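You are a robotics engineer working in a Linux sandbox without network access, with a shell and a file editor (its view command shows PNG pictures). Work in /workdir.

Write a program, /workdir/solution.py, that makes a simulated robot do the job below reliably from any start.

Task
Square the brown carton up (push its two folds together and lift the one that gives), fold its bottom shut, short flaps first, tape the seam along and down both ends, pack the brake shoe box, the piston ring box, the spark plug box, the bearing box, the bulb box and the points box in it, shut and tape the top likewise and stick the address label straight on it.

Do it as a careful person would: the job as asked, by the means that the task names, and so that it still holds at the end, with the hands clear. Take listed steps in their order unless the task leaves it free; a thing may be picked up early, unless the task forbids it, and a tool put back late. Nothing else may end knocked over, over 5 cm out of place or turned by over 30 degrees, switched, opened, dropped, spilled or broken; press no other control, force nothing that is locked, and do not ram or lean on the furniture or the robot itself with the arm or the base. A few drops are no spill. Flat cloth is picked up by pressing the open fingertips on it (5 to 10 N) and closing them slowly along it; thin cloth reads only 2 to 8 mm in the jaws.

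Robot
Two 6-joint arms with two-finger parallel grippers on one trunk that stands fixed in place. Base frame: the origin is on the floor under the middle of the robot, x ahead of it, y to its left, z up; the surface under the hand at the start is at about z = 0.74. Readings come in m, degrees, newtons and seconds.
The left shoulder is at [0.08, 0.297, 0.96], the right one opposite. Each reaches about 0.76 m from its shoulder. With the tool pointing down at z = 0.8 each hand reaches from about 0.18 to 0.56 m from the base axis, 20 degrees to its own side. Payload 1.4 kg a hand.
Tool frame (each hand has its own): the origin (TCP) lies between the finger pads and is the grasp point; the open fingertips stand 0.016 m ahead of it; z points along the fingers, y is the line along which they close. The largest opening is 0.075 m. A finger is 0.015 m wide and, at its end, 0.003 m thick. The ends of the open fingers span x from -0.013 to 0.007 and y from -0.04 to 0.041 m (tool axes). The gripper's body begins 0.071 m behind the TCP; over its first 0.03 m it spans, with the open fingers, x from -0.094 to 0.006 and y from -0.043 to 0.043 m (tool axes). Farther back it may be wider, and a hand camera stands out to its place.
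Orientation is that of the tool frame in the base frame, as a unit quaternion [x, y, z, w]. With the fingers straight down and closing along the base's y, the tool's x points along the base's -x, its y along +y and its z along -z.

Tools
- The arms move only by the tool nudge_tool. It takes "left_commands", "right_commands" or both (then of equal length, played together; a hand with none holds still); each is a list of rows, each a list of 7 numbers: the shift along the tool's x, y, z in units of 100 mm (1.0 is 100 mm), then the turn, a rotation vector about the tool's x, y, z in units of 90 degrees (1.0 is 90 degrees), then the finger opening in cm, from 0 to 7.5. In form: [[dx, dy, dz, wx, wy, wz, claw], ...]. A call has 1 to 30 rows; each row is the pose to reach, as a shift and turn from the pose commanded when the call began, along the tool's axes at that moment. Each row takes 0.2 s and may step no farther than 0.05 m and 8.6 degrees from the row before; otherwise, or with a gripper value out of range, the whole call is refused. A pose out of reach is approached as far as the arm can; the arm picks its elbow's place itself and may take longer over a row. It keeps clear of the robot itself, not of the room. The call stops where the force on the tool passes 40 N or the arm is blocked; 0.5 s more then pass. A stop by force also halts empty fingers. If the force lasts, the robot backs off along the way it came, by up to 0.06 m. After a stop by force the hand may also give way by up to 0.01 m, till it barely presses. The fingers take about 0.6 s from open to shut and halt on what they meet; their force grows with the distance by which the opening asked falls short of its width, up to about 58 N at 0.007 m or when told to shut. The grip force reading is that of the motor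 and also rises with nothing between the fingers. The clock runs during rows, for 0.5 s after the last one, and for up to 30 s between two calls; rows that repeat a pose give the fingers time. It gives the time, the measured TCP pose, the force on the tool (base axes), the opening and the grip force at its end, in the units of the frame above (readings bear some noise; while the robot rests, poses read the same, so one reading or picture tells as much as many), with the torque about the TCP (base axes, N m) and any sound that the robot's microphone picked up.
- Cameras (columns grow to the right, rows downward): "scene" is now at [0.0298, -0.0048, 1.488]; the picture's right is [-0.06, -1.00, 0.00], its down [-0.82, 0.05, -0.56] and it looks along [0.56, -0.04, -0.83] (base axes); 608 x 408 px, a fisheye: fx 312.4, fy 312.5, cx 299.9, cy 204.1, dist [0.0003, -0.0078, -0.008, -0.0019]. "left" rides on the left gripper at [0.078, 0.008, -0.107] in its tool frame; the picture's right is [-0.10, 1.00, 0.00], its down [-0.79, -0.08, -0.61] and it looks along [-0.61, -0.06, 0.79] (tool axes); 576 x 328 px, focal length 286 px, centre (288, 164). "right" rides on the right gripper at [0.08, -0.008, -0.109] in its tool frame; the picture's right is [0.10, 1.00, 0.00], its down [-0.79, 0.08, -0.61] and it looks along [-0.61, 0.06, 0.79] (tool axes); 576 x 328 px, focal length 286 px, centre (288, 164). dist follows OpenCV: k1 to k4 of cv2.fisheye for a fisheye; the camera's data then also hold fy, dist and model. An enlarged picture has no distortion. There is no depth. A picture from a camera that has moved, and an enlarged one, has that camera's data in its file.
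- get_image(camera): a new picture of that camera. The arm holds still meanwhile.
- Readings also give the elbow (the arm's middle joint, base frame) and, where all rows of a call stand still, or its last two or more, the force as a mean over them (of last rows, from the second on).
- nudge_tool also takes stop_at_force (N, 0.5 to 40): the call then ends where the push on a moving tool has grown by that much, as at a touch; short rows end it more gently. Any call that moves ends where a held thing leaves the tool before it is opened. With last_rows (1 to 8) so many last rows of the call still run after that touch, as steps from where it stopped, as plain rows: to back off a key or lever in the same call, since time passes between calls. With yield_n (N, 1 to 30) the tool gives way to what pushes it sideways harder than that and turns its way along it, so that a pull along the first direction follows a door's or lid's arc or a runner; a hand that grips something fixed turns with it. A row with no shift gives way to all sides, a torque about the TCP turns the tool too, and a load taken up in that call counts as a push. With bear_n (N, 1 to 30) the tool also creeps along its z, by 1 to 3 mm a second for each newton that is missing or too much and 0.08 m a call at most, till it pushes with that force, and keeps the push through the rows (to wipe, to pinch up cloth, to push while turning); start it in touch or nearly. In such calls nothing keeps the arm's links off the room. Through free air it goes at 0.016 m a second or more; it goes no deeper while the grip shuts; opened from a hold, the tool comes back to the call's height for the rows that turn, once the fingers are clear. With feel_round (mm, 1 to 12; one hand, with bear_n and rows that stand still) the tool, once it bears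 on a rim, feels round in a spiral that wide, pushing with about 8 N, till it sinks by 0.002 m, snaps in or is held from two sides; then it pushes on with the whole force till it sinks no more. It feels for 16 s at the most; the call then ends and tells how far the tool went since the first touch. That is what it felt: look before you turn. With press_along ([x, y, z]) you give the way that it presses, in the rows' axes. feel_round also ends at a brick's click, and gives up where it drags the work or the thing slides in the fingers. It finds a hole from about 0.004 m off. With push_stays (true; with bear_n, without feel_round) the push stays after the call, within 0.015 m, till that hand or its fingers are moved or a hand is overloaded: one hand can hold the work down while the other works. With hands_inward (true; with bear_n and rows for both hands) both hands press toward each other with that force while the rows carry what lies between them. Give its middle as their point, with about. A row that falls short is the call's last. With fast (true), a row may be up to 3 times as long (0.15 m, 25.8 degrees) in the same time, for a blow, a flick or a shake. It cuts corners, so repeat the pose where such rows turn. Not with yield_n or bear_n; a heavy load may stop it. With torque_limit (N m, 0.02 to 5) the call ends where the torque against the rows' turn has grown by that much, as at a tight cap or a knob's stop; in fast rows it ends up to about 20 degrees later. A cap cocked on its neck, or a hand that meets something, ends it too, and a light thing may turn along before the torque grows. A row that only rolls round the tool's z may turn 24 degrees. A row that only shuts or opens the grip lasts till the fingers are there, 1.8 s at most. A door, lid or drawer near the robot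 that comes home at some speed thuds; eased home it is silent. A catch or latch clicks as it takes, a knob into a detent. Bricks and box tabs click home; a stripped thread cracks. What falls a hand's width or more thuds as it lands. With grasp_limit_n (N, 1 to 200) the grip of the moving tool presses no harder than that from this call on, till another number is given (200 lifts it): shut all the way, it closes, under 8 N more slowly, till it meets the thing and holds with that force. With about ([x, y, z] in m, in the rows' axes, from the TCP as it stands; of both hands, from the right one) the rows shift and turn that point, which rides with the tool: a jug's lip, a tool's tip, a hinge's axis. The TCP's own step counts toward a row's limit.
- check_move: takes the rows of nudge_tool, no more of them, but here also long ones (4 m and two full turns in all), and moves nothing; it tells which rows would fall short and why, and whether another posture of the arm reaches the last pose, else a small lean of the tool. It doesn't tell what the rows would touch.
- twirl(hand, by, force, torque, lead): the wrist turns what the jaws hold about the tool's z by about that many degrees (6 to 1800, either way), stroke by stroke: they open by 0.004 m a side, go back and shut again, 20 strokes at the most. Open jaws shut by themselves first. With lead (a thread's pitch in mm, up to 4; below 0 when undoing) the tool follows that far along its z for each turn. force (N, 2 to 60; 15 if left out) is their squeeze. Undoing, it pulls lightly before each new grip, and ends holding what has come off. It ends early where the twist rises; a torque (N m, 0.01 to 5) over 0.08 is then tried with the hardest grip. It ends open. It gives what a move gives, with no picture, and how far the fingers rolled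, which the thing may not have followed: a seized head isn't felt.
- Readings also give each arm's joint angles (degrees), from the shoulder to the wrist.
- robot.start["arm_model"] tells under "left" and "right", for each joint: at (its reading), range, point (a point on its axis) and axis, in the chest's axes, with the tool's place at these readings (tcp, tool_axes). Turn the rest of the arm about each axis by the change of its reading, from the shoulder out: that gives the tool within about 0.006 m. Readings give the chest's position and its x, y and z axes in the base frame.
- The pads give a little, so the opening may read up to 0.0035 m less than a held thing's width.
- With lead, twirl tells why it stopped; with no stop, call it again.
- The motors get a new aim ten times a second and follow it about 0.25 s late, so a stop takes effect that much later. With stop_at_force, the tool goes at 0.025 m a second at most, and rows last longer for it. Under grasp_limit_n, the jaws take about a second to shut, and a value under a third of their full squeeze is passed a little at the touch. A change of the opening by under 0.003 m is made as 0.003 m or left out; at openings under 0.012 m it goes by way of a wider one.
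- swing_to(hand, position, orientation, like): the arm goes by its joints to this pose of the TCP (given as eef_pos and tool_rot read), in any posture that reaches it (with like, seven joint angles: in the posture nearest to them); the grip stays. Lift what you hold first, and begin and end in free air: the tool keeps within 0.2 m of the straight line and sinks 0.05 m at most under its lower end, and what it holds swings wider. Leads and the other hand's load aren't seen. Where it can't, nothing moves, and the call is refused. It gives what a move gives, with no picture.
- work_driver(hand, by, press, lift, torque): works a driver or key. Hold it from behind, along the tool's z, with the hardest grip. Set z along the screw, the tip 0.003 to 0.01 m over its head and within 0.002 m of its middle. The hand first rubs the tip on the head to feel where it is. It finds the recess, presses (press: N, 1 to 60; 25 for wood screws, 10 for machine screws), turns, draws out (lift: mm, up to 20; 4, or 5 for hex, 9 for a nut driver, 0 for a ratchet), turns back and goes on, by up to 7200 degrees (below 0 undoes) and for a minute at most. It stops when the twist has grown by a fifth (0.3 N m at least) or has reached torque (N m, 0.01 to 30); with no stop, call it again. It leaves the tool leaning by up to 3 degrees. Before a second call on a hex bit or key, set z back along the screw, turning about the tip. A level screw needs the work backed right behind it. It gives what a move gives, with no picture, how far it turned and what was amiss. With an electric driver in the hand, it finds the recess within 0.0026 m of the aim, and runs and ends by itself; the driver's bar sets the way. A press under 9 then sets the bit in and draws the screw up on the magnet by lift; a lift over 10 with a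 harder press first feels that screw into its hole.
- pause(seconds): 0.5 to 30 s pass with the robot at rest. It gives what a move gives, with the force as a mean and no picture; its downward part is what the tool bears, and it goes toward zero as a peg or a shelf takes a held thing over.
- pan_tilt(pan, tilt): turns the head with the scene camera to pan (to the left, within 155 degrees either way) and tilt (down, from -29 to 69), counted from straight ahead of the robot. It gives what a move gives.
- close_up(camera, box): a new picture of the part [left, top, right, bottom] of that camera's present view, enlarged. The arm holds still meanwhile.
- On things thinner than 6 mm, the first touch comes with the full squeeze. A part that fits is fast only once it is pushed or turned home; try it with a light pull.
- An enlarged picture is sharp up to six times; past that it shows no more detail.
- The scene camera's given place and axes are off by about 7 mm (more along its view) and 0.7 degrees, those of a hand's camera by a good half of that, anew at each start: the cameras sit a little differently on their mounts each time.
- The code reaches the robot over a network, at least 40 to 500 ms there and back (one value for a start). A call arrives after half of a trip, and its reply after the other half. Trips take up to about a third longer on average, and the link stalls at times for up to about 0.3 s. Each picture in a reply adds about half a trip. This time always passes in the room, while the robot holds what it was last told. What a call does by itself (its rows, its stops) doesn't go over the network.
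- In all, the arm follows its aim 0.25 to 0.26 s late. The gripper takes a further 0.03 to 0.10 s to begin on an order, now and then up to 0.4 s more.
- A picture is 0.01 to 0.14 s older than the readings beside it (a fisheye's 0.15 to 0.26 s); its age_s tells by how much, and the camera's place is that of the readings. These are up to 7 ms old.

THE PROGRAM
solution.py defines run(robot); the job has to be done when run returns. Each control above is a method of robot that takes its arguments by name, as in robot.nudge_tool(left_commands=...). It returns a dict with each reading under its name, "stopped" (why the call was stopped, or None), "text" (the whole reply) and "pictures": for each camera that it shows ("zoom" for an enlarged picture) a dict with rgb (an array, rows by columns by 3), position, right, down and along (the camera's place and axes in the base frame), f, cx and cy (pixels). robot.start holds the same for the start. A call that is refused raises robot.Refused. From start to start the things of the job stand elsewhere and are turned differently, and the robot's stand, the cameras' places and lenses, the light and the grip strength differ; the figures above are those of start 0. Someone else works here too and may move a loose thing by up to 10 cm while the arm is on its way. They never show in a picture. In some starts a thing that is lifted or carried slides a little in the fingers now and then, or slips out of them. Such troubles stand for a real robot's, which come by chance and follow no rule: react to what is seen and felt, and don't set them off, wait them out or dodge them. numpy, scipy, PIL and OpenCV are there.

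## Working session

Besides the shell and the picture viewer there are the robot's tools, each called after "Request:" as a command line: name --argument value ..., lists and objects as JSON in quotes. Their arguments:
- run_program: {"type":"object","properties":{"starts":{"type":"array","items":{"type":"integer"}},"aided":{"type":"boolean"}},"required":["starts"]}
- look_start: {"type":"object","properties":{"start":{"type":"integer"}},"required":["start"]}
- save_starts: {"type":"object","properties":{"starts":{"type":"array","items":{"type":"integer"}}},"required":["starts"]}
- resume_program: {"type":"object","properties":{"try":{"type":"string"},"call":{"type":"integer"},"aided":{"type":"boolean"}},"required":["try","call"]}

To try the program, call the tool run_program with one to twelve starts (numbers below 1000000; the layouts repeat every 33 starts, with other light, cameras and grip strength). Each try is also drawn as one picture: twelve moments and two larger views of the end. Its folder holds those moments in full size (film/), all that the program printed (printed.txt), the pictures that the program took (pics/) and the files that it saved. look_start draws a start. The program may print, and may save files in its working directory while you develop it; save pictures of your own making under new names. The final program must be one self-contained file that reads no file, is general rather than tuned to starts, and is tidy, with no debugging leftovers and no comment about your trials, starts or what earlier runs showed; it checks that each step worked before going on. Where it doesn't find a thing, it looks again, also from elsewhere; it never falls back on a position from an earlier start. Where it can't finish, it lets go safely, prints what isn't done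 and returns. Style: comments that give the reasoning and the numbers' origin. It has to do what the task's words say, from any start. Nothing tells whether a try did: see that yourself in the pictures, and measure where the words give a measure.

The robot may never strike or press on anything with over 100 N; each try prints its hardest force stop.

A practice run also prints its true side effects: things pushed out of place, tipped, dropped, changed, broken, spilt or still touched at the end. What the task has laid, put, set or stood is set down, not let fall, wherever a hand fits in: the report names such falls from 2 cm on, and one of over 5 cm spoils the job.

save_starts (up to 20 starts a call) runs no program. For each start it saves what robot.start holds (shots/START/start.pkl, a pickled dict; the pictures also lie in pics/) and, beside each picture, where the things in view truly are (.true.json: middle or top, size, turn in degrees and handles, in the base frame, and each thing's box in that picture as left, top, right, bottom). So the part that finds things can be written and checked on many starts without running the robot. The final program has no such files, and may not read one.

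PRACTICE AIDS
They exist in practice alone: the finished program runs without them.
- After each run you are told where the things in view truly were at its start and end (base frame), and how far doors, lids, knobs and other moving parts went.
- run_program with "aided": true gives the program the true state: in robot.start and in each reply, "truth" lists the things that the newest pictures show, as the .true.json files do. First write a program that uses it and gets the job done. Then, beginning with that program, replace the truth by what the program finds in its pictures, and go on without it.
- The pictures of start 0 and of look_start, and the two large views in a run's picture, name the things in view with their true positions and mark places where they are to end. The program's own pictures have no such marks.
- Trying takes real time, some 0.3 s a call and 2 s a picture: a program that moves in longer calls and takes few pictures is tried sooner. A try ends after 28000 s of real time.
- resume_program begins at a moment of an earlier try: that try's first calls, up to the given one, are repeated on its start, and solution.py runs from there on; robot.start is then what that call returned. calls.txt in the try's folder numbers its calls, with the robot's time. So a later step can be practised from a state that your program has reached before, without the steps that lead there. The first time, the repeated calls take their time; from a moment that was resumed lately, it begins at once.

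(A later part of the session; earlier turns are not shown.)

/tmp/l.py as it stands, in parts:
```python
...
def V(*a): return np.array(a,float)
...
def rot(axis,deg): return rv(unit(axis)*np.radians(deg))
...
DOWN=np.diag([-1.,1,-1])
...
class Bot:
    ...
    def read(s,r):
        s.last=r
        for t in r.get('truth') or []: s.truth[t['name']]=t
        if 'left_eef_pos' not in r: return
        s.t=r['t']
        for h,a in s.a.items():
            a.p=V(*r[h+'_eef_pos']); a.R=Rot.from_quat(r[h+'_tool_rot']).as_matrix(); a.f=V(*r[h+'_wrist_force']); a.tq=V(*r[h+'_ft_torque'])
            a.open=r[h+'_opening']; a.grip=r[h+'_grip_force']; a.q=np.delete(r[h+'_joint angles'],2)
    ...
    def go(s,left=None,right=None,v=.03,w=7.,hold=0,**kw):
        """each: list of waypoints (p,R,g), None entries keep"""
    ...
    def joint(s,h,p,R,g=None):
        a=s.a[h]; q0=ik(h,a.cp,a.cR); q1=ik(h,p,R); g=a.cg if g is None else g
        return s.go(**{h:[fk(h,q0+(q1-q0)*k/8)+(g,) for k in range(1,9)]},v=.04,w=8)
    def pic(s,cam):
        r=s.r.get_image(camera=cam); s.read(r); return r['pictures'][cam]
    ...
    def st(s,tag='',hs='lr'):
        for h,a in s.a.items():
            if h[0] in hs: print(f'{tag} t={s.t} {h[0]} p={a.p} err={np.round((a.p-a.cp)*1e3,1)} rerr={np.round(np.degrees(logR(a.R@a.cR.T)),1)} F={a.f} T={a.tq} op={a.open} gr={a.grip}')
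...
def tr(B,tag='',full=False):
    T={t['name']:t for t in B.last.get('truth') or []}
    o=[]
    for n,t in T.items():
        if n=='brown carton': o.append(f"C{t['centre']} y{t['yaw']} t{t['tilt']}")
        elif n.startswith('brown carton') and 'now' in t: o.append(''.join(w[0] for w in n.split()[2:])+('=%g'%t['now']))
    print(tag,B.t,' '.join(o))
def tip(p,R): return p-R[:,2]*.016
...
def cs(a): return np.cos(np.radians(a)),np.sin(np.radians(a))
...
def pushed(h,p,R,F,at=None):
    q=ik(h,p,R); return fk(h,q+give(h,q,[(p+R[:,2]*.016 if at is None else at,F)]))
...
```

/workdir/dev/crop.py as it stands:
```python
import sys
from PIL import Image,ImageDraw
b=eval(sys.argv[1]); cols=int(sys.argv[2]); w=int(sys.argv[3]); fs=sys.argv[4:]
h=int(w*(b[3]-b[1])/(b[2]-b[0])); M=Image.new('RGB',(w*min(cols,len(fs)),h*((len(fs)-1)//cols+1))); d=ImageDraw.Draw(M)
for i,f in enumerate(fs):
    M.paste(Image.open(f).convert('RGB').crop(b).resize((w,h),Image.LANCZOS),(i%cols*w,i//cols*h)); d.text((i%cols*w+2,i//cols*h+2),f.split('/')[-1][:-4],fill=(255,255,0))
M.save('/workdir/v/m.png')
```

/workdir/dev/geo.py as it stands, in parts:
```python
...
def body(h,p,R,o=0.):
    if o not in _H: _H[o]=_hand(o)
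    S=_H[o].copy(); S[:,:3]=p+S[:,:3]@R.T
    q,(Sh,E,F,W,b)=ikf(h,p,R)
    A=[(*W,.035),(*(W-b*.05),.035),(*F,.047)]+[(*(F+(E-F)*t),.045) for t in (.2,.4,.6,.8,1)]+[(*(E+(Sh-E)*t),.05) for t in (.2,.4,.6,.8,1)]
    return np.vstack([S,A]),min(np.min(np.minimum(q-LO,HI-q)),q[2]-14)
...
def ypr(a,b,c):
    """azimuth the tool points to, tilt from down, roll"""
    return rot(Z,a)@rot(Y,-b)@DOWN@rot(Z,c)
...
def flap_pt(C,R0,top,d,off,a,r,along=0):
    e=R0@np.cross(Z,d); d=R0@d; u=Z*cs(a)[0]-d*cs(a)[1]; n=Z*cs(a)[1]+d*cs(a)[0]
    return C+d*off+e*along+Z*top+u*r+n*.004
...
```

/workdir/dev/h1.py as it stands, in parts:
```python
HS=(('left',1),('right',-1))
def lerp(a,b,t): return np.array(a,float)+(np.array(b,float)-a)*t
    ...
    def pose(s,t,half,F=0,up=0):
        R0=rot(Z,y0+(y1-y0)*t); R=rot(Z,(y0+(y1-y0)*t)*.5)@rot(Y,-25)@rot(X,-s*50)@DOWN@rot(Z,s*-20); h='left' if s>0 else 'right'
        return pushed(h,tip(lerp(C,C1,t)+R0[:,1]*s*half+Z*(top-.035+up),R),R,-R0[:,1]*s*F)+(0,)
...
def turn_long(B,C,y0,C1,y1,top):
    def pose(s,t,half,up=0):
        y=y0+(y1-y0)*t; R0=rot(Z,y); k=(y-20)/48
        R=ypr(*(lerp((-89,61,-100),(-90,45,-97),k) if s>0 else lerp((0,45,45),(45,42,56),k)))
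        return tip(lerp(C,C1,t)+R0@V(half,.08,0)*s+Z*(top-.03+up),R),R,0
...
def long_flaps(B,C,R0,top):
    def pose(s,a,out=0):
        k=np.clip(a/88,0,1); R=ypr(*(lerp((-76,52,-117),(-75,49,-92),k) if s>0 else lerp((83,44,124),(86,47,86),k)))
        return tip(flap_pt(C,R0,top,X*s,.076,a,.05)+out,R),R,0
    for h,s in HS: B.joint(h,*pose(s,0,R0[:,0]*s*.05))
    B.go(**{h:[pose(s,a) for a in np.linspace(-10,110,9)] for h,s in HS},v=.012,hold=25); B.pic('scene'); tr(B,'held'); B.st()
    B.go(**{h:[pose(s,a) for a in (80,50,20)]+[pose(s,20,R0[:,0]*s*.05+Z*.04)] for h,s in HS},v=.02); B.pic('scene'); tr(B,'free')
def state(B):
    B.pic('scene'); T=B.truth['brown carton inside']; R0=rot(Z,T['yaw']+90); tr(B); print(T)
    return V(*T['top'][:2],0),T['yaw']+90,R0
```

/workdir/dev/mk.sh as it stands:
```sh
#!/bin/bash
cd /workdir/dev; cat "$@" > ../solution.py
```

Request:
resume_program --try "022_start6" --call 67 --aided true

```text
start 6: the program ran to its end; ended at 256 s after 20 calls; force stops 0; side effects: none; picture: runs/023_start6/film.png
truly, at the start (base frame, m): brown carton middle [0.428, 0.005, 0.742], turned -90.0 degrees; brake shoe box middle [0.633, 0.356, 0.758], turned 139.0 degrees; brown carton inside top [0.383, 0.005, 0.818], turned -90.0 degrees; piston ring box middle [0.319, 0.185, 0.749], turned -45.0 degrees; spark plug box middle [0.647, 0.238, 0.753], turned -120.0 degrees; bearing box middle [0.596, -0.023, 0.751], turned -162.0 degrees; bulb box middle [0.289, 0.289, 0.759], turned -14.0 degrees; points box middle [0.382, 0.402, 0.752], turned -140.0 degrees; address label middle [0.543, -0.475, 0.815], turned -90.0 degrees; brown carton back bottom flap middle [0.339, -0.145, 0.751], turned to 0.0 degrees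 (shut 90.0, open 0.0); brown carton front bottom flap middle [0.339, 0.005, 0.742], turned to 0.0 degrees (shut 90.0, open 0.0); brown carton left bottom flap middle [0.343, 0.04, 0.748], turned to 0.0 degrees (shut 90.0, open 0.0); brown carton left wall middle [0.428, 0.04, 0.748], turned to 2.0 degrees (shut 90.0, open 0.0); brown carton back wall middle [0.428, -0.145, 0.751], turned to 178.0 degrees (shut 90.0, open 0.0); brown carton left top flap middle [0.513, 0.04, 0.748], turned to 0.0 degrees (shut 90.0, open 0.0); brown carton front top flap middle [0.517, 0.005, 0.742], turned to 0.0 degrees (shut 90.0, open 0.0)
truly, at the end (base frame, m): brown carton middle [0.348, 0.001, 0.866], turned -65.0 degrees; brake shoe box middle [0.633, 0.356, 0.758], turned 139.0 degrees; brown carton inside top [0.418, 0.033, 0.911], turned -65.0 degrees; piston ring box middle [0.318, 0.215, 0.749], turned -48.0 degrees; spark plug box middle [0.647, 0.238, 0.753], turned -120.0 degrees; bearing box middle [0.596, -0.023, 0.751], turned -162.0 degrees; bulb box middle [0.289, 0.289, 0.759], turned -14.0 degrees; points box middle [0.382, 0.402, 0.752], turned -140.0 degrees; address label middle [0.543, -0.475, 0.815], turned -90.0 degrees; brown carton right bottom flap middle [0.451, -0.036, 0.918], turned to 83.4 degrees (shut 90.0, open 0.0); brown carton left bottom flap middle [0.387, 0.097, 0.912], turned to 91.7 degrees (shut 90.0, open 0.0); brown carton front bottom flap middle [0.348, 0.001, 0.955], turned to 0.8 degrees (shut 90.0, open 0.0); brown carton right wall middle [0.466, -0.071, 0.866], turned to 87.4 degrees (shut 90.0, open 0.0); brown carton left wall middle [0.372, 0.132, 0.866], turned to 87.4 degrees (shut 90.0, open 0.0); brown carton back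 bottom flap middle [0.491, 0.06, 0.955], turned to -1.4 degrees (shut 90.0, open 0.0); brown carton back wall middle [0.49, 0.06, 0.866], turned to 92.6 degrees (shut 90.0, open 0.0)
truly, parts that move: brown carton back bottom flap turns from 90 (shut) to 0 (open) degrees: 0 at the start, -1.5 to 0 on the way, -1.4 at the end; brown carton front bottom flap turns from 90 (shut) to 0 (open) degrees: 0 at the start, 0 to 0.8 on the way, 0.8 at the end; brown carton left bottom flap turns from 90 (shut) to 0 (open) degrees: 0 at the start, 0 to 150.8 on the way, 91.7 at the end; brown carton left wall turns from 90 (shut) to 0 (open) degrees: 2 at the start, 2 to 87.8 on the way, 87.4 at the end; brown carton back wall turns from 90 (shut) to 0 (open) degrees: 178 at the start, 92.2 to 178 on the way, 92.6 at the end; brown carton left top flap turns from 90 (shut) to 0 (open) degrees: 0 at the start, 0 to 1.2 on the way, 1.2 at the end; brown carton front top flap turns from 90 (shut) to 0 (open) degrees: 0 at the start, 0 to 0 on the way, 0 at the end; brown carton right bottom flap turns from 90 (shut) to 0 (open) degrees: 79.5 at the start, 79.4 to 137.7 on the way, 83.4 at the end
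 147.3 C[0.339, -0.002, 0.866] y-64.0 t90 rbf=79.4 lbf=83.6 lw=87.4 rw=87.4 bbf=-0.1 fbf=0.5 ltf=1.2
{'name': 'brown carton inside', 'top': [0.408, 0.032, 0.911], 'size': [0.208, 0.138], 'yaw': -64.0}
(137, 3, 5) 160.5 C[0.341, -0.001, 0.866] y-64.0 t90 lbf=132.7 rbf=128.4 lw=87.3 rw=87.3 fbf=0.5 bw=92.7 ltf=1.2
 t=160.5 l p=[0.3705 0.0995 0.9011] err=[  8.4 -13.   16. ] rerr=[-2.9 -4.4 -1. ] F=[-3.3 -0.8  1.9] T=[ 0.12 -0.16 -0.04] op=0.0 gr=46.2
 t=160.5 r p=[ 0.4325 -0.0434  0.8943] err=[-2.1 10.8 12.6] rerr=[ 3.7 -0.1  0.9] F=[-0.3  1.3  1.9] T=[0.05 0.12 0.03] op=0.0 gr=44.9
back 163.4 C[0.344, 0.001, 0.866] y-65.0 t90 rbf=79.5 lbf=81.2 fbf=0.5 rw=87.8 lw=87.8 bbf=-1.5 bw=92.2
(137, 3, 20) 186.3 C[0.343, 0.0, 0.866] y-65.0 t90 lbf=133.3 rbf=129.9 lw=87.3 rw=87.3 fbf=0.5 bw=92.7 rtf=-0
 t=186.3 l p=[0.3721 0.1007 0.9015] err=[ 10.  -11.8  16.4] rerr=[-3.  -4.5 -1.6] F=[-2.8 -1.2  2.1] T=[ 0.04 -0.13 -0.05] op=0.0 gr=46.0
 t=186.3 r p=[ 0.434  -0.0453  0.8941] err=[-0.6  8.9 12.4] rerr=[ 3.4 -0.5  0.3] F=[1.3 2.6 3.5] T=[ 0.08  0.08 -0.01] op=0.0 gr=45.7
back 189.2 C[0.344, 0.001, 0.866] y-66.0 t90 rbf=79.5 lbf=81.2 fbf=0.5 rw=87.6 lw=87.6 bbf=-1.5 bw=92.4
(150, 4, 3) 195.6 C[0.345, 0.002, 0.866] y-66.0 t90 lbf=149.6 rbf=137.2 lw=87.2 rw=87.2 fbf=0.4 ltf=1.2 rtf=-0
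 t=195.6 l p=[0.3688 0.1103 0.8953] err=[ 16.3 -16.6  19.2] rerr=[-4.3 -5.1 -0.9] F=[ 1.1 -3.4  3. ] T=[-0.04 -0.08  0.  ] op=0.0 gr=46.1
 t=195.6 r p=[ 0.4334 -0.0506  0.8879] err=[-8.3 18.  14.2] rerr=[4.  0.4 1.4] F=[-1.4  2.8  4.4] T=[-0.07  0.11 -0.06] op=0.0 gr=45.4
back 198.5 C[0.346, 0.001, 0.866] y-66.0 t90 rbf=82.4 lbf=89.2 fbf=0.8 rw=87.4 lw=87.4 bbf=-1.5 bw=92.6
(150, 4, 20) 222.0 C[0.346, 0.001, 0.866] y-65.0 t90 lbf=150.8 rbf=137.7 lw=86.9 rw=86.9 fbf=0.8 ltf=1.2 rtf=-0
 t=222.0 l p=[0.3673 0.1094 0.8942] err=[ 14.8 -17.5  18.1] rerr=[-4.  -4.7 -0.9] F=[ 1.5 -3.2  3.5] T=[ 0.04 -0.03 -0.05] op=0.0 gr=45.6
 t=222.0 r p=[ 0.4329 -0.051   0.887 ] err=[-8.8 17.6 13.3] rerr=[3.9 1.  1.7] F=[-3.   2.4  2. ] T=[-0.01  0.11 -0.02] op=0.0 gr=46.1
back 224.8 C[0.348, 0.001, 0.866] y-65.0 t90 rbf=83.4 lbf=91.7 fbf=0.8 rw=87.4 lw=87.4 bbf=-1.4 bw=92.6
30s 255.6 C[0.348, 0.001, 0.866] y-65.0 t90 rbf=83.4 lbf=91.7 fbf=0.8 rw=87.4 lw=87.4 bbf=-1.4 bw=92.6
```

```bash
cd /workdir/dev; cat >> h1.py <<'E'
def sf_pose(C,R0,top,s,a,F=0,r=.054):
    h='left' if s>0 else 'right'; g=np.interp(a,[0,60,100,150],[55,38,18,2]); b=np.interp(a,[0,100],[25,14] if s<0 else [-10,8])
    R=R0@rot(Y,-b)@rot(X,-s*g)@DOWN
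    d=R0[:,1]*s; n=Z*cs(a)[1]+d*cs(a)[0]
    return pushed(h,tip(flap_pt(C,R0,top-.004,Y*s,.111,a,r)-R0[:,0]*.022,R),R,-n*F)+(0,)
def short_flaps(B,C,R0,top,a0=-25):
    def arc(A,F=0,**k): B.go(**{h:[sf_pose(C,R0,top,s,a,F) for a in A] for h,s in HS},**k)
    for h,s in HS: B.joint(h,*sf_pose(C,R0,top,s,a0))
    arc(np.linspace(a0+10,154,10),3.5,v=.02); B.read(robot_.pause(seconds=4)); B.pic('scene'); tr(B,'deep'); B.st()
    arc(np.linspace(150,45,6),v=.02); tr(B,'back')
    B.go(**{h:(B.a[h].cp+R0[:,1]*s*.06+Z*.04,) for h,s in HS})
E
python3 - <<'E'
s=open('h1.py').read()
s=s.replace("""    def pose(s,a,out=0):
""","""    def pose(s,a,out=0,F=0):
""").replace("return tip(flap_pt(C,R0,top,X*s,.076,a,.05)+out,R),R,0","n=Z*cs(a)[1]+R0[:,0]*s*cs(a)[0]; return pushed('left' if s>0 else 'right',tip(flap_pt(C,R0,top,X*s,.076,a,.05)+out,R),R,-n*F)+(0,)")
s=s.replace("[pose(s,a) for a in np.linspace(-10,110,9)]","[pose(s,a,F=np.interp(a,[-10,20,90],[0,3,5])) for a in np.linspace(-10,90,9)]").replace("hold=25); B.pic('scene'); tr(B,'held')","hold=18); B.pic('scene'); tr(B,'held')").replace("robot_","B.r")
open('h1.py','w').write(s)
E
cat > h2.py <<'E'
def hold1(C,R0,top,up=0,F=0,a=.07):
    R=R0@ypr(-90,42,0); return pushed('left',tip(C+R0[:,1]*a+Z*(top+.003+up),R),R,-Z*F)+(7.5,)
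def run(robot):
    B=Bot(robot); top=.917; C,y,R0=state(B); W=V(.41,.03,0)
    short_flaps(B,C,R0,top,40); C,y,R0=state(B)
    turn_long(B,C,y,W,66,top); C,y,R0=state(B)
    long_flaps(B,C,R0,top); C,y,R0=state(B)
    B.joint('right',V(.3,-.3,.98),DOWN,6)
    B.joint('left',*hold1(C,R0,top,.09)); B.go(left=hold1(C,R0,top,.04)); B.go(left=hold1(C,R0,top,0,10),v=.008,hold=3); B.st('','l'); state(B)
E
cat lib0.py lib1.py geo.py h1.py h2.py > /tmp/l.py; cat >> /tmp/l.py <<'E'
for C in (V(.35,0,0),V(.41,.03,0),V(.47,.07,0),V(.47,0,0)):
  for top in (.917,.85):
    print([[int(body(h,*sf_pose(C,rot(Z,25),top,s,a)[:2])[1]) for a in (-25,0,40,70,100,150)] for h,s in HS],[int(body('left',*hold1(C,rot(Z,65),top,u)[:2])[1]) for u in (0,.09)])
E
python3 /tmp/l.py; ./mk.sh lib0.py lib1.py geo.py h1.py h2.py
```

```text
[[30, 32, 43, 50, 47, 36], [14, 19, 33, 38, 39, 44]] [46, 45]
[[20, 22, 32, 40, 51, 51], [28, 29, 41, 53, 53, 58]] [36, 50]
[[35, 37, 54, 53, 45, 35], [11, 16, 28, 32, 32, 36]] [48, 49]
[[35, 37, 44, 50, 59, 49], [24, 29, 42, 46, 45, 49]] [38, 52]AttributeError: 'NoneType' object has no attribute 'radians'

The above exception was the direct cause of the following exception:

Traceback (most recent call last):
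  File "/tmp/l.py", line 354, in <module>
    print([[int(body(h,*sf_pose(C,rot(Z,25),top,s,a)[:2])[1]) for a in (-25,0,40,70,100,150)] for h,s in HS],[int(body('left',*hold1(C,rot(Z,65),top,u)[:2])[1]) for u in (0,.09)])
                        ~~~~~~~^^^^^^^^^^^^^^^^^^^^^
  File "/tmp/l.py", line 336, in sf_pose
    return pushed(h,tip(flap_pt(C,R0,top-.004,Y*s,.111,a,r)-R0[:,0]*.022,R),R,-n*F)+(0,)
           ~~~~~~^^^^^^^^^^^^^^^^^^^^^^^^^^^^^^^^^^^^^^^^^^^^^^^^^^^^^^^^^^^^^^^^^^
  File "/tmp/l.py", line 242, in pushed
    q=ik(h,p,R); return fk(h,q+give(h,q,[(p+R[:,2]*.016 if at is None else at,F)]))
                               ~~~~^^^^^^^^^^^^^^^^^^^^^^^^^^^^^^^^^^^^^^^^^^^^^^^
  File "/tmp/l.py", line 236, in give
    def give(h,q,loads): return np.degrees(torques(h,q,loads)/KJ)
                                           ~~~~~~~^^^^^^^^^^^
  File "/tmp/l.py", line 235, in torques
    P,A=axes_of(h,q); return sum(np.einsum('ij,ij->i',A,np.cross(at-P,F)) for at,F in loads)
        ~~~~~~~^^^^^
  File "/tmp/l.py", line 230, in axes_of
    P,A,t,R=model(h); q=np.radians(q); A=A.astype(float)
                        ~~~~~~~~~~^^^
TypeError: loop of ufunc does not support argument 0 of type NoneType which has no callable radians method
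```

Request:
resume_program --try "022_start6" --call 67 --aided true

```text
start 6: the program ran to its end; ended at 207 s after 28 calls; force stops 0; side effects: pk carton back bottom is still touched; pk carton front bottom is still touched; picture: runs/024_start6/film.png
truly, at the start (base frame, m): brown carton middle [0.428, 0.005, 0.742], turned -90.0 degrees; brake shoe box middle [0.633, 0.356, 0.758], turned 139.0 degrees; brown carton inside top [0.383, 0.005, 0.818], turned -90.0 degrees; piston ring box middle [0.319, 0.185, 0.749], turned -45.0 degrees; spark plug box middle [0.647, 0.238, 0.753], turned -120.0 degrees; bearing box middle [0.596, -0.023, 0.751], turned -162.0 degrees; bulb box middle [0.289, 0.289, 0.759], turned -14.0 degrees; points box middle [0.382, 0.402, 0.752], turned -140.0 degrees; address label middle [0.543, -0.475, 0.815], turned -90.0 degrees; brown carton back bottom flap middle [0.339, -0.145, 0.751], turned to 0.0 degrees (shut 90.0, open 0.0); brown carton front bottom flap middle [0.339, 0.005, 0.742], turned to 0.0 degrees (shut 90.0, open 0.0); brown carton left bottom flap middle [0.343, 0.04, 0.748], turned to 0.0 degrees (shut 90.0, open 0.0); brown carton left wall middle [0.428, 0.04, 0.748], turned to 2.0 degrees (shut 90.0, open 0.0); brown carton back wall middle [0.428, -0.145, 0.751], turned to 178.0 degrees (shut 90.0, open 0.0); brown carton left top flap middle [0.513, 0.04, 0.748], turned to 0.0 degrees (shut 90.0, open 0.0); brown carton front top flap middle [0.517, 0.005, 0.742], turned to 0.0 degrees (shut 90.0, open 0.0)
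truly, at the end (base frame, m): brown carton middle [0.333, -0.11, 0.866], turned -20.0 degrees; brake shoe box middle [0.633, 0.356, 0.758], turned 139.0 degrees; piston ring box middle [0.318, 0.215, 0.749], turned -48.0 degrees; spark plug box middle [0.647, 0.238, 0.753], turned -120.0 degrees; bulb box middle [0.289, 0.289, 0.759], turned -14.0 degrees; address label middle [0.543, -0.475, 0.815], turned -90.0 degrees; brown carton left bottom flap middle [0.289, -0.011, 0.912], turned to 92.1 degrees (shut 90.0, open 0.0); brown carton back bottom flap middle [0.388, 0.049, 0.953], turned to -21.6 degrees (shut 90.0, open 0.0); brown carton left wall middle [0.253, 0.002, 0.866], turned to 91.2 degrees (shut 90.0, open 0.0); brown carton back wall middle [0.383, 0.035, 0.866], turned to 88.8 degrees (shut 90.0, open 0.0); brown carton front bottom flap middle [0.345, -0.076, 0.931], turned to 68.9 degrees (shut 90.0, open 0.0); brown carton right bottom flap middle [0.427, -0.064, 0.914], turned to 88.8 degrees (shut 90.0, open 0.0); brown carton left top flap middle [0.254, 0.002, 0.782], turned to 1.2 degrees (shut 90.0, open 0.0); brown carton right wall middle [0.463, -0.076, 0.866], turned to 91.2 degrees (shut 90.0, open 0.0); brown carton front top flap middle [0.333, -0.109, 0.778], turned to 1.4 degrees (shut 90.0, open 0.0); brown carton right top flap middle [0.463, -0.076, 0.782], turned to -0.0 degrees (shut 90.0, open 0.0)
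truly, parts that move: brown carton back bottom flap turns from 90 (shut) to 0 (open) degrees: 0 at the start, -21.6 to 1.5 on the way, -21.6 at the end; brown carton front bottom flap turns from 90 (shut) to 0 (open) degrees: 0 at the start, 0 to 88.8 on the way, 68.9 at the end; brown carton left bottom flap turns from 90 (shut) to 0 (open) degrees: 0 at the start, 0 to 154.3 on the way, 92.1 at the end; brown carton left wall turns from 90 (shut) to 0 (open) degrees: 2 at the start, 2 to 91.2 on the way, 91.2 at the end; brown carton back wall turns from 90 (shut) to 0 (open) degrees: 178 at the start, 88.8 to 178 on the way, 88.8 at the end; brown carton left top flap turns from 90 (shut) to 0 (open) degrees: 0 at the start, 0 to 1.2 on the way, 1.2 at the end; brown carton front top flap turns from 90 (shut) to 0 (open) degrees: 0 at the start, 0 to 1.4 on the way, 1.4 at the end; brown carton right bottom flap turns from 90 (shut) to 0 (open) degrees: 79.4 at the start, 79.4 to 147.9 on the way, 88.8 at the end
 147.3 C[0.339, -0.002, 0.866] y-64.0 t90 rbf=79.4 lbf=83.6 lw=87.4 rw=87.4 bbf=-0.1 fbf=0.5 ltf=1.2
{'name': 'brown carton inside', 'top': [0.408, 0.032, 0.911], 'size': [0.208, 0.138], 'yaw': -64.0}
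deep 159.7 C[0.339, -0.002, 0.866] y-64.0 t90 lbf=154.3 rbf=147.9 lw=87.4 rw=87.4 ltf=1.2 rtf=-0 fbf=0.5 bw=92.6
 t=159.7 l p=[0.3458 0.1013 0.8896] err=[ 12.1 -15.2  14.1] rerr=[-5.  -4.3 -0.1] F=[-0.5 -0.6  1.6] T=[-0.04  0.01 -0.06] op=0.0 gr=46.2
 t=159.7 r p=[ 0.4186 -0.0626  0.8855] err=[-7.6 10.6  9.3] rerr=[3.5 1.  1. ] F=[-1.4  1.8  3.4] T=[0.05 0.11 0.03] op=0.0 gr=45.7
back 162.8 C[0.339, -0.002, 0.866] y-64.0 t90 rbf=96.2 lbf=96.3 fbf=0.5 rw=87.4 lw=87.4 bbf=-0.1 bw=92.6 rtf=-0
 164.2 C[0.339, -0.002, 0.866] y-64.0 t90 rbf=96.2 lbf=96.3 lw=87.4 rw=87.4 fbf=0.5 bbf=-0.1 bw=92.6
{'name': 'brown carton inside', 'top': [0.408, 0.031, 0.911], 'size': [0.208, 0.138], 'yaw': -64.0}
 178.2 C[0.375, -0.039, 0.866] y-24.0 t90 fbf=0.5 bbf=-0.1 bw=92.6 lbf=96.3 rbf=96.2 lw=87.4 rw=87.4
{'name': 'brown carton inside', 'top': [0.406, 0.032, 0.911], 'size': [0.208, 0.138], 'yaw': -24.0}
held 192.1 C[0.371, -0.05, 0.866] y-23.0 t90 fbf=88.8 bbf=1.5 bw=92.6 lbf=92.5 rbf=89.6 lw=87.4 rw=87.4
 t=192.1 l p=[0.4417 0.097  0.9281] err=[35.1 20.3 20.5] rerr=[ 1.8 -7.7  4.5] F=[3.7 7.  4.7] T=[0.07 0.   0.08] op=0.0 gr=45.5
 t=192.1 r p=[ 0.3858 -0.0189  0.9277] err=[-4.  -5.  20.2] rerr=[ 2.2  1.2 -0.2] F=[-4.1 -5.6  6.5] T=[-0.01  0.07 -0.04] op=0.0 gr=46.0
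free 195.1 C[0.354, -0.083, 0.866] y-22.0 t90 fbf=49.8 bbf=1.3 lbf=92.2 rbf=88.4 bw=91.6 lw=88.4 rw=88.4
 195.1 C[0.354, -0.083, 0.866] y-22.0 t90 fbf=49.8 bbf=1.3 lbf=92.2 rbf=88.4 bw=91.6 lw=88.4 rw=88.4
{'name': 'brown carton inside', 'top': [0.382, -0.012, 0.911], 'size': [0.208, 0.138], 'yaw': -22.0}
 t=206.8 l p=[0.305  0.0245 0.9407] err=[ 26.9 -24.7  50. ] rerr=[-7.  -9.4  0.4] F=[-1.3  1.7 12.6] T=[0.25 0.04 0.03] op=0.0734 gr=0.0
 206.8 C[0.333, -0.11, 0.866] y-20.0 t90 lbf=92.1 bbf=-21.6 lw=91.2 bw=88.8 fbf=68.9 rbf=88.8 ltf=1.2 rw=91.2 rtf=-0
{'name': 'brown carton inside', 'top': [0.36, -0.038, 0.911], 'size': [0.208, 0.138], 'yaw': -20.0}
```

```bash
cd /workdir; python3 dev/crop.py 190,20,450,230 4 350 $(ls runs/024_start6/pics/*scene.png | tail -7); tail -1 runs/024_start6/calls.txt
```

```text
95 207.1 s get_image
```

View /workdir/v/m.png

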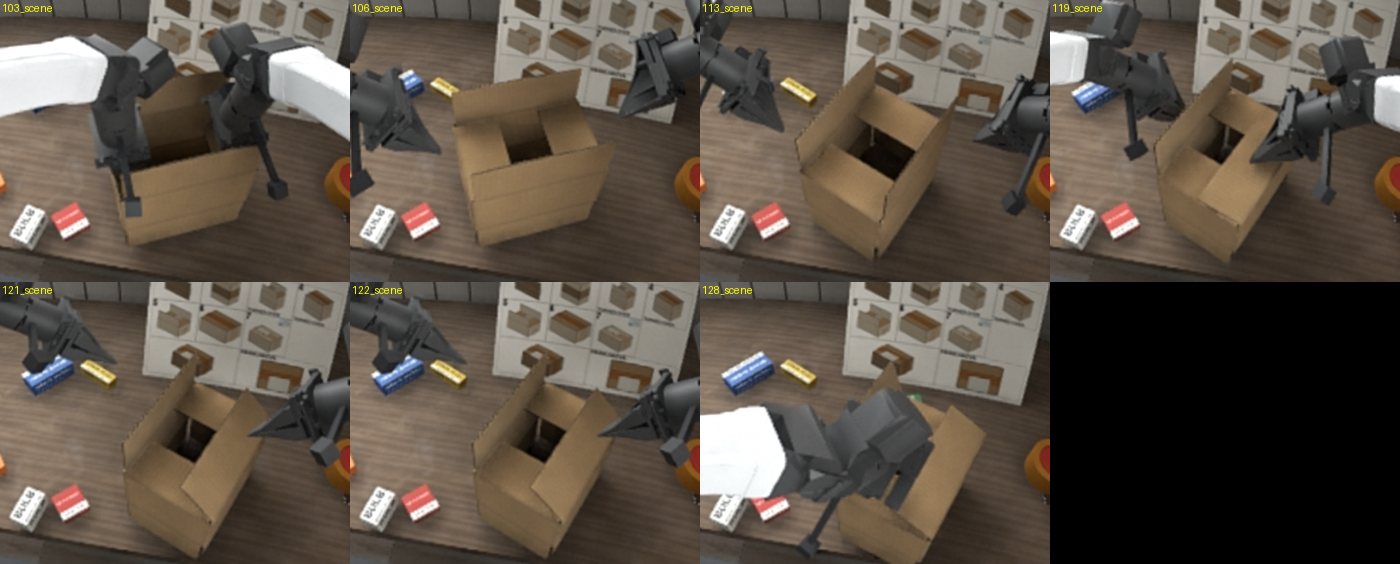

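```bash
cd /workdir; ls runs/024_start6/film; sed -n '76,88p' runs/024_start6/calls.txt; cd dev; cat > h2.py <<'E'
def lf_pose(C,R0,top,s,a,out=0,F=0,r=.052):
    k=np.clip(a/88,0,1); R=ypr(*(lerp((-76,52,-117),(-75,49,-92),k) if s>0 else lerp((83,44,124),(86,47,86),k)))
    n=Z*cs(a)[1]+R0[:,0]*s*cs(a)[0]; return pushed('left' if s>0 else 'right',tip(flap_pt(C,R0,top,X*s,.076,a,r)+out,R),R,-n*F)+(0,)
def run(robot):
    B=Bot(robot); top=.917; C,y,R0=state(B)
    for h,s in HS: B.joint(h,*lf_pose(C,R0,top,s,0,R0[:,0]*s*.05))
    for a in (-10,0,10,20,30,45,60,75,90):
        B.go(**{h:lf_pose(C,R0,top,s,a,F=np.interp(a,[-10,20,90],[0,3,4])) for h,s in HS},v=.012); B.pic('scene'); tr(B,a)
        print('   ',[(np.round(R0.T@(B.a[h].p+B.a[h].R[:,2]*.016-C-Z*top)*1e3),B.a[h].f) for h,s in HS])
E
./mk.sh lib0.py lib1.py geo.py h1.py h2.py
```

```text
00_147s.png
01_147s.png
02_160s.png
03_160s.png
04_164s.png
05_176s.png
06_190s.png
07_192s.png
08_195s.png
09_196s.png
10_207s.png
11_207s.png
76 164.3 s get_image
77 166.7 s nudge_tool
78 170.7 s nudge_tool
79 172.2 s nudge_tool
80 176.5 s nudge_tool
81 178.2 s nudge_tool
82 178.4 s get_image
83 180.8 s nudge_tool
84 183.1 s nudge_tool
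85 189.8 s nudge_tool
86 192.1 s nudge_tool
87 192.3 s get_image
88 195.1 s nudge_tool
```

Request:
resume_program --try "024_start6" --call 82 --aided true

```text
start 6: the program ran to its end; ended at 196 s after 21 calls; force stops 0; side effects: pk carton back is still touched; pk carton back bottom is still touched; pk carton front bottom is still touched; picture: runs/025_start6/film.png
truly, at the start (base frame, m): brown carton middle [0.428, 0.005, 0.742], turned -90.0 degrees; brake shoe box middle [0.633, 0.356, 0.758], turned 139.0 degrees; brown carton inside top [0.383, 0.005, 0.818], turned -90.0 degrees; piston ring box middle [0.319, 0.185, 0.749], turned -45.0 degrees; spark plug box middle [0.647, 0.238, 0.753], turned -120.0 degrees; bearing box middle [0.596, -0.023, 0.751], turned -162.0 degrees; bulb box middle [0.289, 0.289, 0.759], turned -14.0 degrees; points box middle [0.382, 0.402, 0.752], turned -140.0 degrees; address label middle [0.543, -0.475, 0.815], turned -90.0 degrees; brown carton back bottom flap middle [0.339, -0.145, 0.751], turned to 0.0 degrees (shut 90.0, open 0.0); brown carton front bottom flap middle [0.339, 0.005, 0.742], turned to 0.0 degrees (shut 90.0, open 0.0); brown carton left bottom flap middle [0.343, 0.04, 0.748], turned to 0.0 degrees (shut 90.0, open 0.0); brown carton left wall middle [0.428, 0.04, 0.748], turned to 2.0 degrees (shut 90.0, open 0.0); brown carton back wall middle [0.428, -0.145, 0.751], turned to 178.0 degrees (shut 90.0, open 0.0); brown carton left top flap middle [0.513, 0.04, 0.748], turned to 0.0 degrees (shut 90.0, open 0.0); brown carton front top flap middle [0.517, 0.005, 0.742], turned to 0.0 degrees (shut 90.0, open 0.0)
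truly, at the end (base frame, m): brown carton middle [0.37, -0.051, 0.866], turned -24.0 degrees; brake shoe box middle [0.633, 0.356, 0.758], turned 139.0 degrees; brown carton inside top [0.401, 0.019, 0.911], turned -24.0 degrees; piston ring box middle [0.318, 0.215, 0.749], turned -48.0 degrees; spark plug box middle [0.647, 0.238, 0.753], turned -120.0 degrees; bulb box middle [0.289, 0.289, 0.759], turned -14.0 degrees; points box middle [0.382, 0.402, 0.752], turned -140.0 degrees; address label middle [0.543, -0.475, 0.815], turned -90.0 degrees; brown carton front bottom flap middle [0.385, -0.016, 0.923], turned to 80.7 degrees (shut 90.0, open 0.0); brown carton back bottom flap middle [0.438, 0.086, 0.955], turned to 1.5 degrees (shut 90.0, open 0.0); brown carton back wall middle [0.439, 0.087, 0.866], turned to 92.6 degrees (shut 90.0, open 0.0); brown carton left bottom flap middle [0.336, 0.047, 0.911], turned to 92.6 degrees (shut 90.0, open 0.0); brown carton right bottom flap middle [0.472, -0.011, 0.914], turned to 88.7 degrees (shut 90.0, open 0.0); brown carton left wall middle [0.302, 0.064, 0.866], turned to 87.4 degrees (shut 90.0, open 0.0); brown carton right wall middle [0.507, -0.027, 0.866], turned to 87.4 degrees (shut 90.0, open 0.0); brown carton back top flap middle [0.439, 0.088, 0.778], turned to -1.5 degrees (shut 90.0, open 0.0)
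truly, parts that move: brown carton back bottom flap turns from 90 (shut) to 0 (open) degrees: 0 at the start, -0.1 to 11.8 on the way, 1.5 at the end; brown carton front bottom flap turns from 90 (shut) to 0 (open) degrees: 0 at the start, 0 to 80.7 on the way, 80.7 at the end; brown carton left bottom flap turns from 90 (shut) to 0 (open) degrees: 0 at the start, 0 to 154.3 on the way, 92.6 at the end; brown carton left wall turns from 90 (shut) to 0 (open) degrees: 2 at the start, 2 to 87.4 on the way, 87.4 at the end; brown carton back wall turns from 90 (shut) to 0 (open) degrees: 178 at the start, 92.6 to 178 on the way, 92.6 at the end; brown carton left top flap turns from 90 (shut) to 0 (open) degrees: 0 at the start, 0 to 1.2 on the way, 1.2 at the end; brown carton front top flap turns from 90 (shut) to 0 (open) degrees: 0 at the start, 0 to 0.1 on the way, 0.1 at the end; brown carton right bottom flap turns from 90 (shut) to 0 (open) degrees: 79.4 at the start, 79.4 to 147.9 on the way, 88.7 at the end
 178.4 C[0.375, -0.039, 0.866] y-24.0 t90 fbf=0.5 bbf=-0.1 bw=92.6 lbf=96.3 rbf=96.2 lw=87.4 rw=87.4
{'name': 'brown carton inside', 'top': [0.406, 0.032, 0.911], 'size': [0.208, 0.138], 'yaw': -24.0}
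-10 184.9 C[0.375, -0.039, 0.866] y-24.0 t90 bbf=-0.1 fbf=0.5 bw=92.6 lbf=96.3 rbf=96.2 lw=87.4 rw=87.4
    [(array([93., -3., 54.]), array([ 1.9,  1.3, -1.1])), (array([-93.,   3.,  57.]), array([-4.2, -1.3, -0.2]))]
0 186.3 C[0.375, -0.039, 0.866] y-24.0 t90 bbf=-0.1 fbf=0.5 bw=92.6 lbf=95.7 rbf=96 lw=87.4 rw=87.4
    [(array([81., -2., 56.]), array([ 3.5,  1.1, -0.1])), (array([-81.,   3.,  60.]), array([-3.1, -1.5, -0.7]))]
10 187.7 C[0.375, -0.04, 0.866] y-23.0 t90 bbf=4.6 fbf=5.3 bw=92.6 lbf=93 rbf=89.5 lw=87.4 rw=87.4
    [(array([76., -3., 55.]), array([5.8, 3.5, 0.7])), (array([-74.,   2.,  60.]), array([-5.3, -3.1, -1.1]))]
20 189.1 C[0.375, -0.04, 0.866] y-23.0 t90 bbf=8.4 fbf=10.8 bw=92.6 lbf=92.9 rbf=89.5 lw=87.4 rw=87.4
    [(array([72., -4., 51.]), array([5.4, 4.9, 0.1])), (array([-68.,   2.,  54.]), array([-6.8, -6.5, -1.7]))]
30 190.3 C[0.375, -0.04, 0.866] y-23.0 t90 bbf=10.7 fbf=16.1 bw=92.6 lbf=92.9 rbf=88.6 lw=87.4 rw=87.4
    [(array([71., -7., 45.]), array([5.9, 5.5, 1. ])), (array([-63.,   2.,  51.]), array([-6.4, -6.2, -0.4]))]
45 191.7 C[0.375, -0.04, 0.866] y-23.0 t90 bbf=11.8 fbf=25.1 bw=92.6 lbf=92.9 rbf=88.6 lw=87.4 rw=87.4
    [(array([ 72., -13.,  34.]), array([6.4, 6.7, 1.3])), (array([-59.,   3.,  40.]), array([-6.1, -8.9,  2.7]))]
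60 193.1 C[0.373, -0.044, 0.866] y-24.0 t90 bbf=8.7 fbf=46.5 bw=92.6 lbf=92.9 rbf=88.6 lw=87.4 rw=87.4
    [(array([ 71., -15.,  19.]), array([4.3, 8.8, 2. ])), (array([-51.,   3.,  30.]), array([-5.2, -8.1,  2.4]))]
75 194.4 C[0.372, -0.047, 0.866] y-24.0 t90 fbf=64.7 bbf=6 bw=92.6 lbf=92.9 rbf=88.6 lw=87.4 rw=87.4
    [(array([ 69., -17.,  13.]), array([4.2, 8.5, 3.6])), (array([-46.,   3.,  18.]), array([-5.6, -7.7,  5.1]))]
90 195.8 C[0.37, -0.05, 0.866] y-24.0 t90 fbf=80.7 bbf=1.5 bw=92.6 lbf=92.6 rbf=88.7 lw=87.4 rw=87.4
    [(array([ 67., -19.,  -0.]), array([5.2, 7.6, 5. ])), (array([-39.,   2.,   7.]), array([-2.3, -5.2,  6.2]))]
```

```bash
cd /workdir/dev; cat >> h1.py <<'E'
def lf_R(s,a):
    k=np.clip(a/88,0,1); return ypr(*(lerp((-76,52,-117),(-75,49,-92),k) if s>0 else lerp((83,44,124),(86,47,86),k)))
HN={1:'left',-1:'right'}
def press(s,P,R,F=V(0,0,0),g=0): return pushed(HN[s],tip(P,R),R,F)+(g,)
def fold_long(B,C,R0,top,s,first):
    d=R0[:,0]*s; back=C-d*.08+Z*(top-.012); Rb=lf_R(-s,0)
    def pt(a,r): return flap_pt(C,R0,top,X*s,.076,a,r)
    A={HN[s]:press(s,pt(0,.058)+d*.03,lf_R(s,0)),HN[-s]:press(-s,back-d*.03,Rb)}
    if first:
        for h in A: B.joint(h,*A[h])
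    B.go(**A)
    P=[];Q=[]
    for a,r,F in ((0,.058,0),(8,.058,7),(20,.06,8),(35,.062,7),(50,.058,6),(70,.054,6),(90,.05,6)):
        n=Z*cs(a)[1]+d*cs(a)[0]; dn=Z*F*.3*cs(a)[0]
        P.append(press(s,pt(a,r),lf_R(s,a),-n*F-dn)); Q.append(press(-s,back,Rb,d*F*cs(a)[0]))
    B.go(**{HN[s]:P,HN[-s]:Q},v=.008,hold=15); B.pic('scene'); tr(B,'held')
    B.go(**{HN[s]:[press(s,pt(a,.055),lf_R(s,a)) for a in (70,45,20)]+[press(s,pt(0,.058)+d*.03,lf_R(s,0))],HN[-s]:[press(-s,back-d*.03,Rb)]*4},v=.02); tr(B,'free')
def hold1(C,R0,top,up=0,F=0,a=.07):
    R=R0@ypr(-90,42,0); return pushed('left',tip(C+R0[:,1]*a+Z*(top+.003+up),R),R,-Z*F)+(7.5,)
E
cat > h2.py <<'E'
def run(robot):
    B=Bot(robot); top=.917; C,y,R0=state(B)
    fold_long(B,C,R0,top,1,True); C,y,R0=state(B)
    fold_long(B,C,R0,top,-1,False); C,y,R0=state(B)
    B.joint('right',V(.3,-.3,.98),DOWN,6)
    B.joint('left',*hold1(C,R0,top,.09)); B.go(left=hold1(C,R0,top,.04)); B.go(left=hold1(C,R0,top,0,10),v=.008,hold=3); B.st('','l'); state(B)
E
./mk.sh lib0.py lib1.py geo.py h1.py h2.py
```

```text
(no output)
```

Request:
resume_program --try "024_start6" --call 82 --aided true

```text
start 6: the program ran to its end; ended at 221 s after 20 calls; force stops 0; side effects: none; picture: runs/026_start6/film.png
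truly, at the start (base frame, m): brown carton middle [0.428, 0.005, 0.742], turned -90.0 degrees; brake shoe box middle [0.633, 0.356, 0.758], turned 139.0 degrees; brown carton inside top [0.383, 0.005, 0.818], turned -90.0 degrees; piston ring box middle [0.319, 0.185, 0.749], turned -45.0 degrees; spark plug box middle [0.647, 0.238, 0.753], turned -120.0 degrees; bearing box middle [0.596, -0.023, 0.751], turned -162.0 degrees; bulb box middle [0.289, 0.289, 0.759], turned -14.0 degrees; points box middle [0.382, 0.402, 0.752], turned -140.0 degrees; address label middle [0.543, -0.475, 0.815], turned -90.0 degrees; brown carton back bottom flap middle [0.339, -0.145, 0.751], turned to 0.0 degrees (shut 90.0, open 0.0); brown carton front bottom flap middle [0.339, 0.005, 0.742], turned to 0.0 degrees (shut 90.0, open 0.0); brown carton left bottom flap middle [0.343, 0.04, 0.748], turned to 0.0 degrees (shut 90.0, open 0.0); brown carton left wall middle [0.428, 0.04, 0.748], turned to 2.0 degrees (shut 90.0, open 0.0); brown carton back wall middle [0.428, -0.145, 0.751], turned to 178.0 degrees (shut 90.0, open 0.0); brown carton left top flap middle [0.513, 0.04, 0.748], turned to 0.0 degrees (shut 90.0, open 0.0); brown carton front top flap middle [0.517, 0.005, 0.742], turned to 0.0 degrees (shut 90.0, open 0.0)
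truly, at the end (base frame, m): brown carton middle [0.293, -0.191, 0.866], turned -2.0 degrees; brake shoe box middle [0.633, 0.356, 0.758], turned 139.0 degrees; brown carton inside top [0.296, -0.115, 0.911], turned -2.0 degrees; piston ring box middle [0.318, 0.215, 0.749], turned -48.0 degrees; spark plug box middle [0.647, 0.238, 0.753], turned -120.0 degrees; bearing box middle [0.596, -0.023, 0.751], turned -162.0 degrees; bulb box middle [0.289, 0.289, 0.759], turned -14.0 degrees; address label middle [0.543, -0.475, 0.815], turned -90.0 degrees; brown carton back wall middle [0.305, -0.038, 0.866], turned to 92.6 degrees (shut 90.0, open 0.0); brown carton back bottom flap middle [0.305, -0.039, 0.955], turned to 1.5 degrees (shut 90.0, open 0.0); brown carton front bottom flap middle [0.293, -0.186, 0.955], turned to 8.2 degrees (shut 90.0, open 0.0); brown carton back top flap middle [0.305, -0.038, 0.778], turned to 0.6 degrees (shut 90.0, open 0.0); brown carton left bottom flap middle [0.225, -0.114, 0.912], turned to 92.2 degrees (shut 90.0, open 0.0); brown carton right bottom flap middle [0.373, -0.116, 0.914], turned to 88.3 degrees (shut 90.0, open 0.0); brown carton left wall middle [0.187, -0.11, 0.866], turned to 87.4 degrees (shut 90.0, open 0.0); brown carton left top flap middle [0.188, -0.11, 0.782], turned to 0.6 degrees (shut 90.0, open 0.0)
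truly, parts that move: brown carton back bottom flap turns from 90 (shut) to 0 (open) degrees: 0 at the start, -0.1 to 1.6 on the way, 1.5 at the end; brown carton front bottom flap turns from 90 (shut) to 0 (open) degrees: 0 at the start, 0 to 20.6 on the way, 8.2 at the end; brown carton left bottom flap turns from 90 (shut) to 0 (open) degrees: 0 at the start, 0 to 96.3 on the way, 92.2 at the end; brown carton left wall turns from 90 (shut) to 0 (open) degrees: 2 at the start, 2 to 87.4 on the way, 87.4 at the end; brown carton back wall turns from 90 (shut) to 0 (open) degrees: 178 at the start, 92.6 to 178 on the way, 92.6 at the end; brown carton left top flap turns from 90 (shut) to 0 (open) degrees: 0 at the start, 0 to 0.6 on the way, 0.6 at the end; brown carton front top flap turns from 90 (shut) to 0 (open) degrees: 0 at the start, 0 to 7.7 on the way, 1.8 at the end; brown carton right bottom flap turns from 90 (shut) to 0 (open) degrees: 96.2 at the start, 88.3 to 96.2 on the way, 88.3 at the end
 178.4 C[0.375, -0.039, 0.866] y-24.0 t90 fbf=0.5 bbf=-0.1 bw=92.6 lbf=96.3 rbf=96.2 lw=87.4 ftf=0.1
{'name': 'brown carton inside', 'top': [0.406, 0.032, 0.911], 'size': [0.208, 0.138], 'yaw': -24.0}
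held 193.1 C[0.37, -0.046, 0.866] y-28.0 t90 bbf=1.6 fbf=0.5 bw=92.6 lbf=92.5 rbf=88.5 ftf=7.7 btf=0.2
free 196.1 C[0.353, -0.064, 0.866] y-27.0 t90 fbf=0.5 bbf=1.5 rbf=88.4 lbf=92.3 ftf=1.4 bw=92.6 lw=87.4
 196.1 C[0.353, -0.064, 0.866] y-27.0 t90 fbf=0.5 bbf=1.5 rbf=88.4 lbf=92.3 ftf=1.3 bw=92.6 lw=87.4
{'name': 'brown carton inside', 'top': [0.388, 0.005, 0.911], 'size': [0.208, 0.138], 'yaw': -27.0}
held 206.3 C[0.373, -0.052, 0.91] y-21.0 t112 fbf=20.6 bbf=1.4 bw=92.6 lbf=92.3 rbf=88.4 btf=10.6 lw=87.4 ftf=1.3
free 209.3 C[0.343, -0.086, 0.866] y-26.0 t90 fbf=8.2 bbf=1.4 bw=92.6 lbf=92.3 rbf=88.4 btf=2 lw=87.4
 209.3 C[0.343, -0.086, 0.866] y-26.0 t90 fbf=8.2 bbf=1.4 bw=92.6 lbf=92.3 rbf=88.4 btf=2 lw=87.4
{'name': 'brown carton inside', 'top': [0.377, -0.017, 0.911], 'size': [0.208, 0.138], 'yaw': -26.0}
 t=220.8 l p=[0.2845 0.0468 0.8996] err=[ 9.5 -3.9  9.7] rerr=[-1.3 -2.9  0.5] F=[-0.2 -0.1  1. ] T=[-0.02 -0.08  0.04] op=0.0745 gr=0.0
 220.8 C[0.293, -0.191, 0.866] y-2.0 t90 bw=92.6 bbf=1.5 fbf=8.2 btf=0.6 lbf=92.2 rbf=88.3 lw=87.4 ltf=0.6 ftf=1.8
{'name': 'brown carton inside', 'top': [0.296, -0.115, 0.911], 'size': [0.208, 0.138], 'yaw': -2.0}
```

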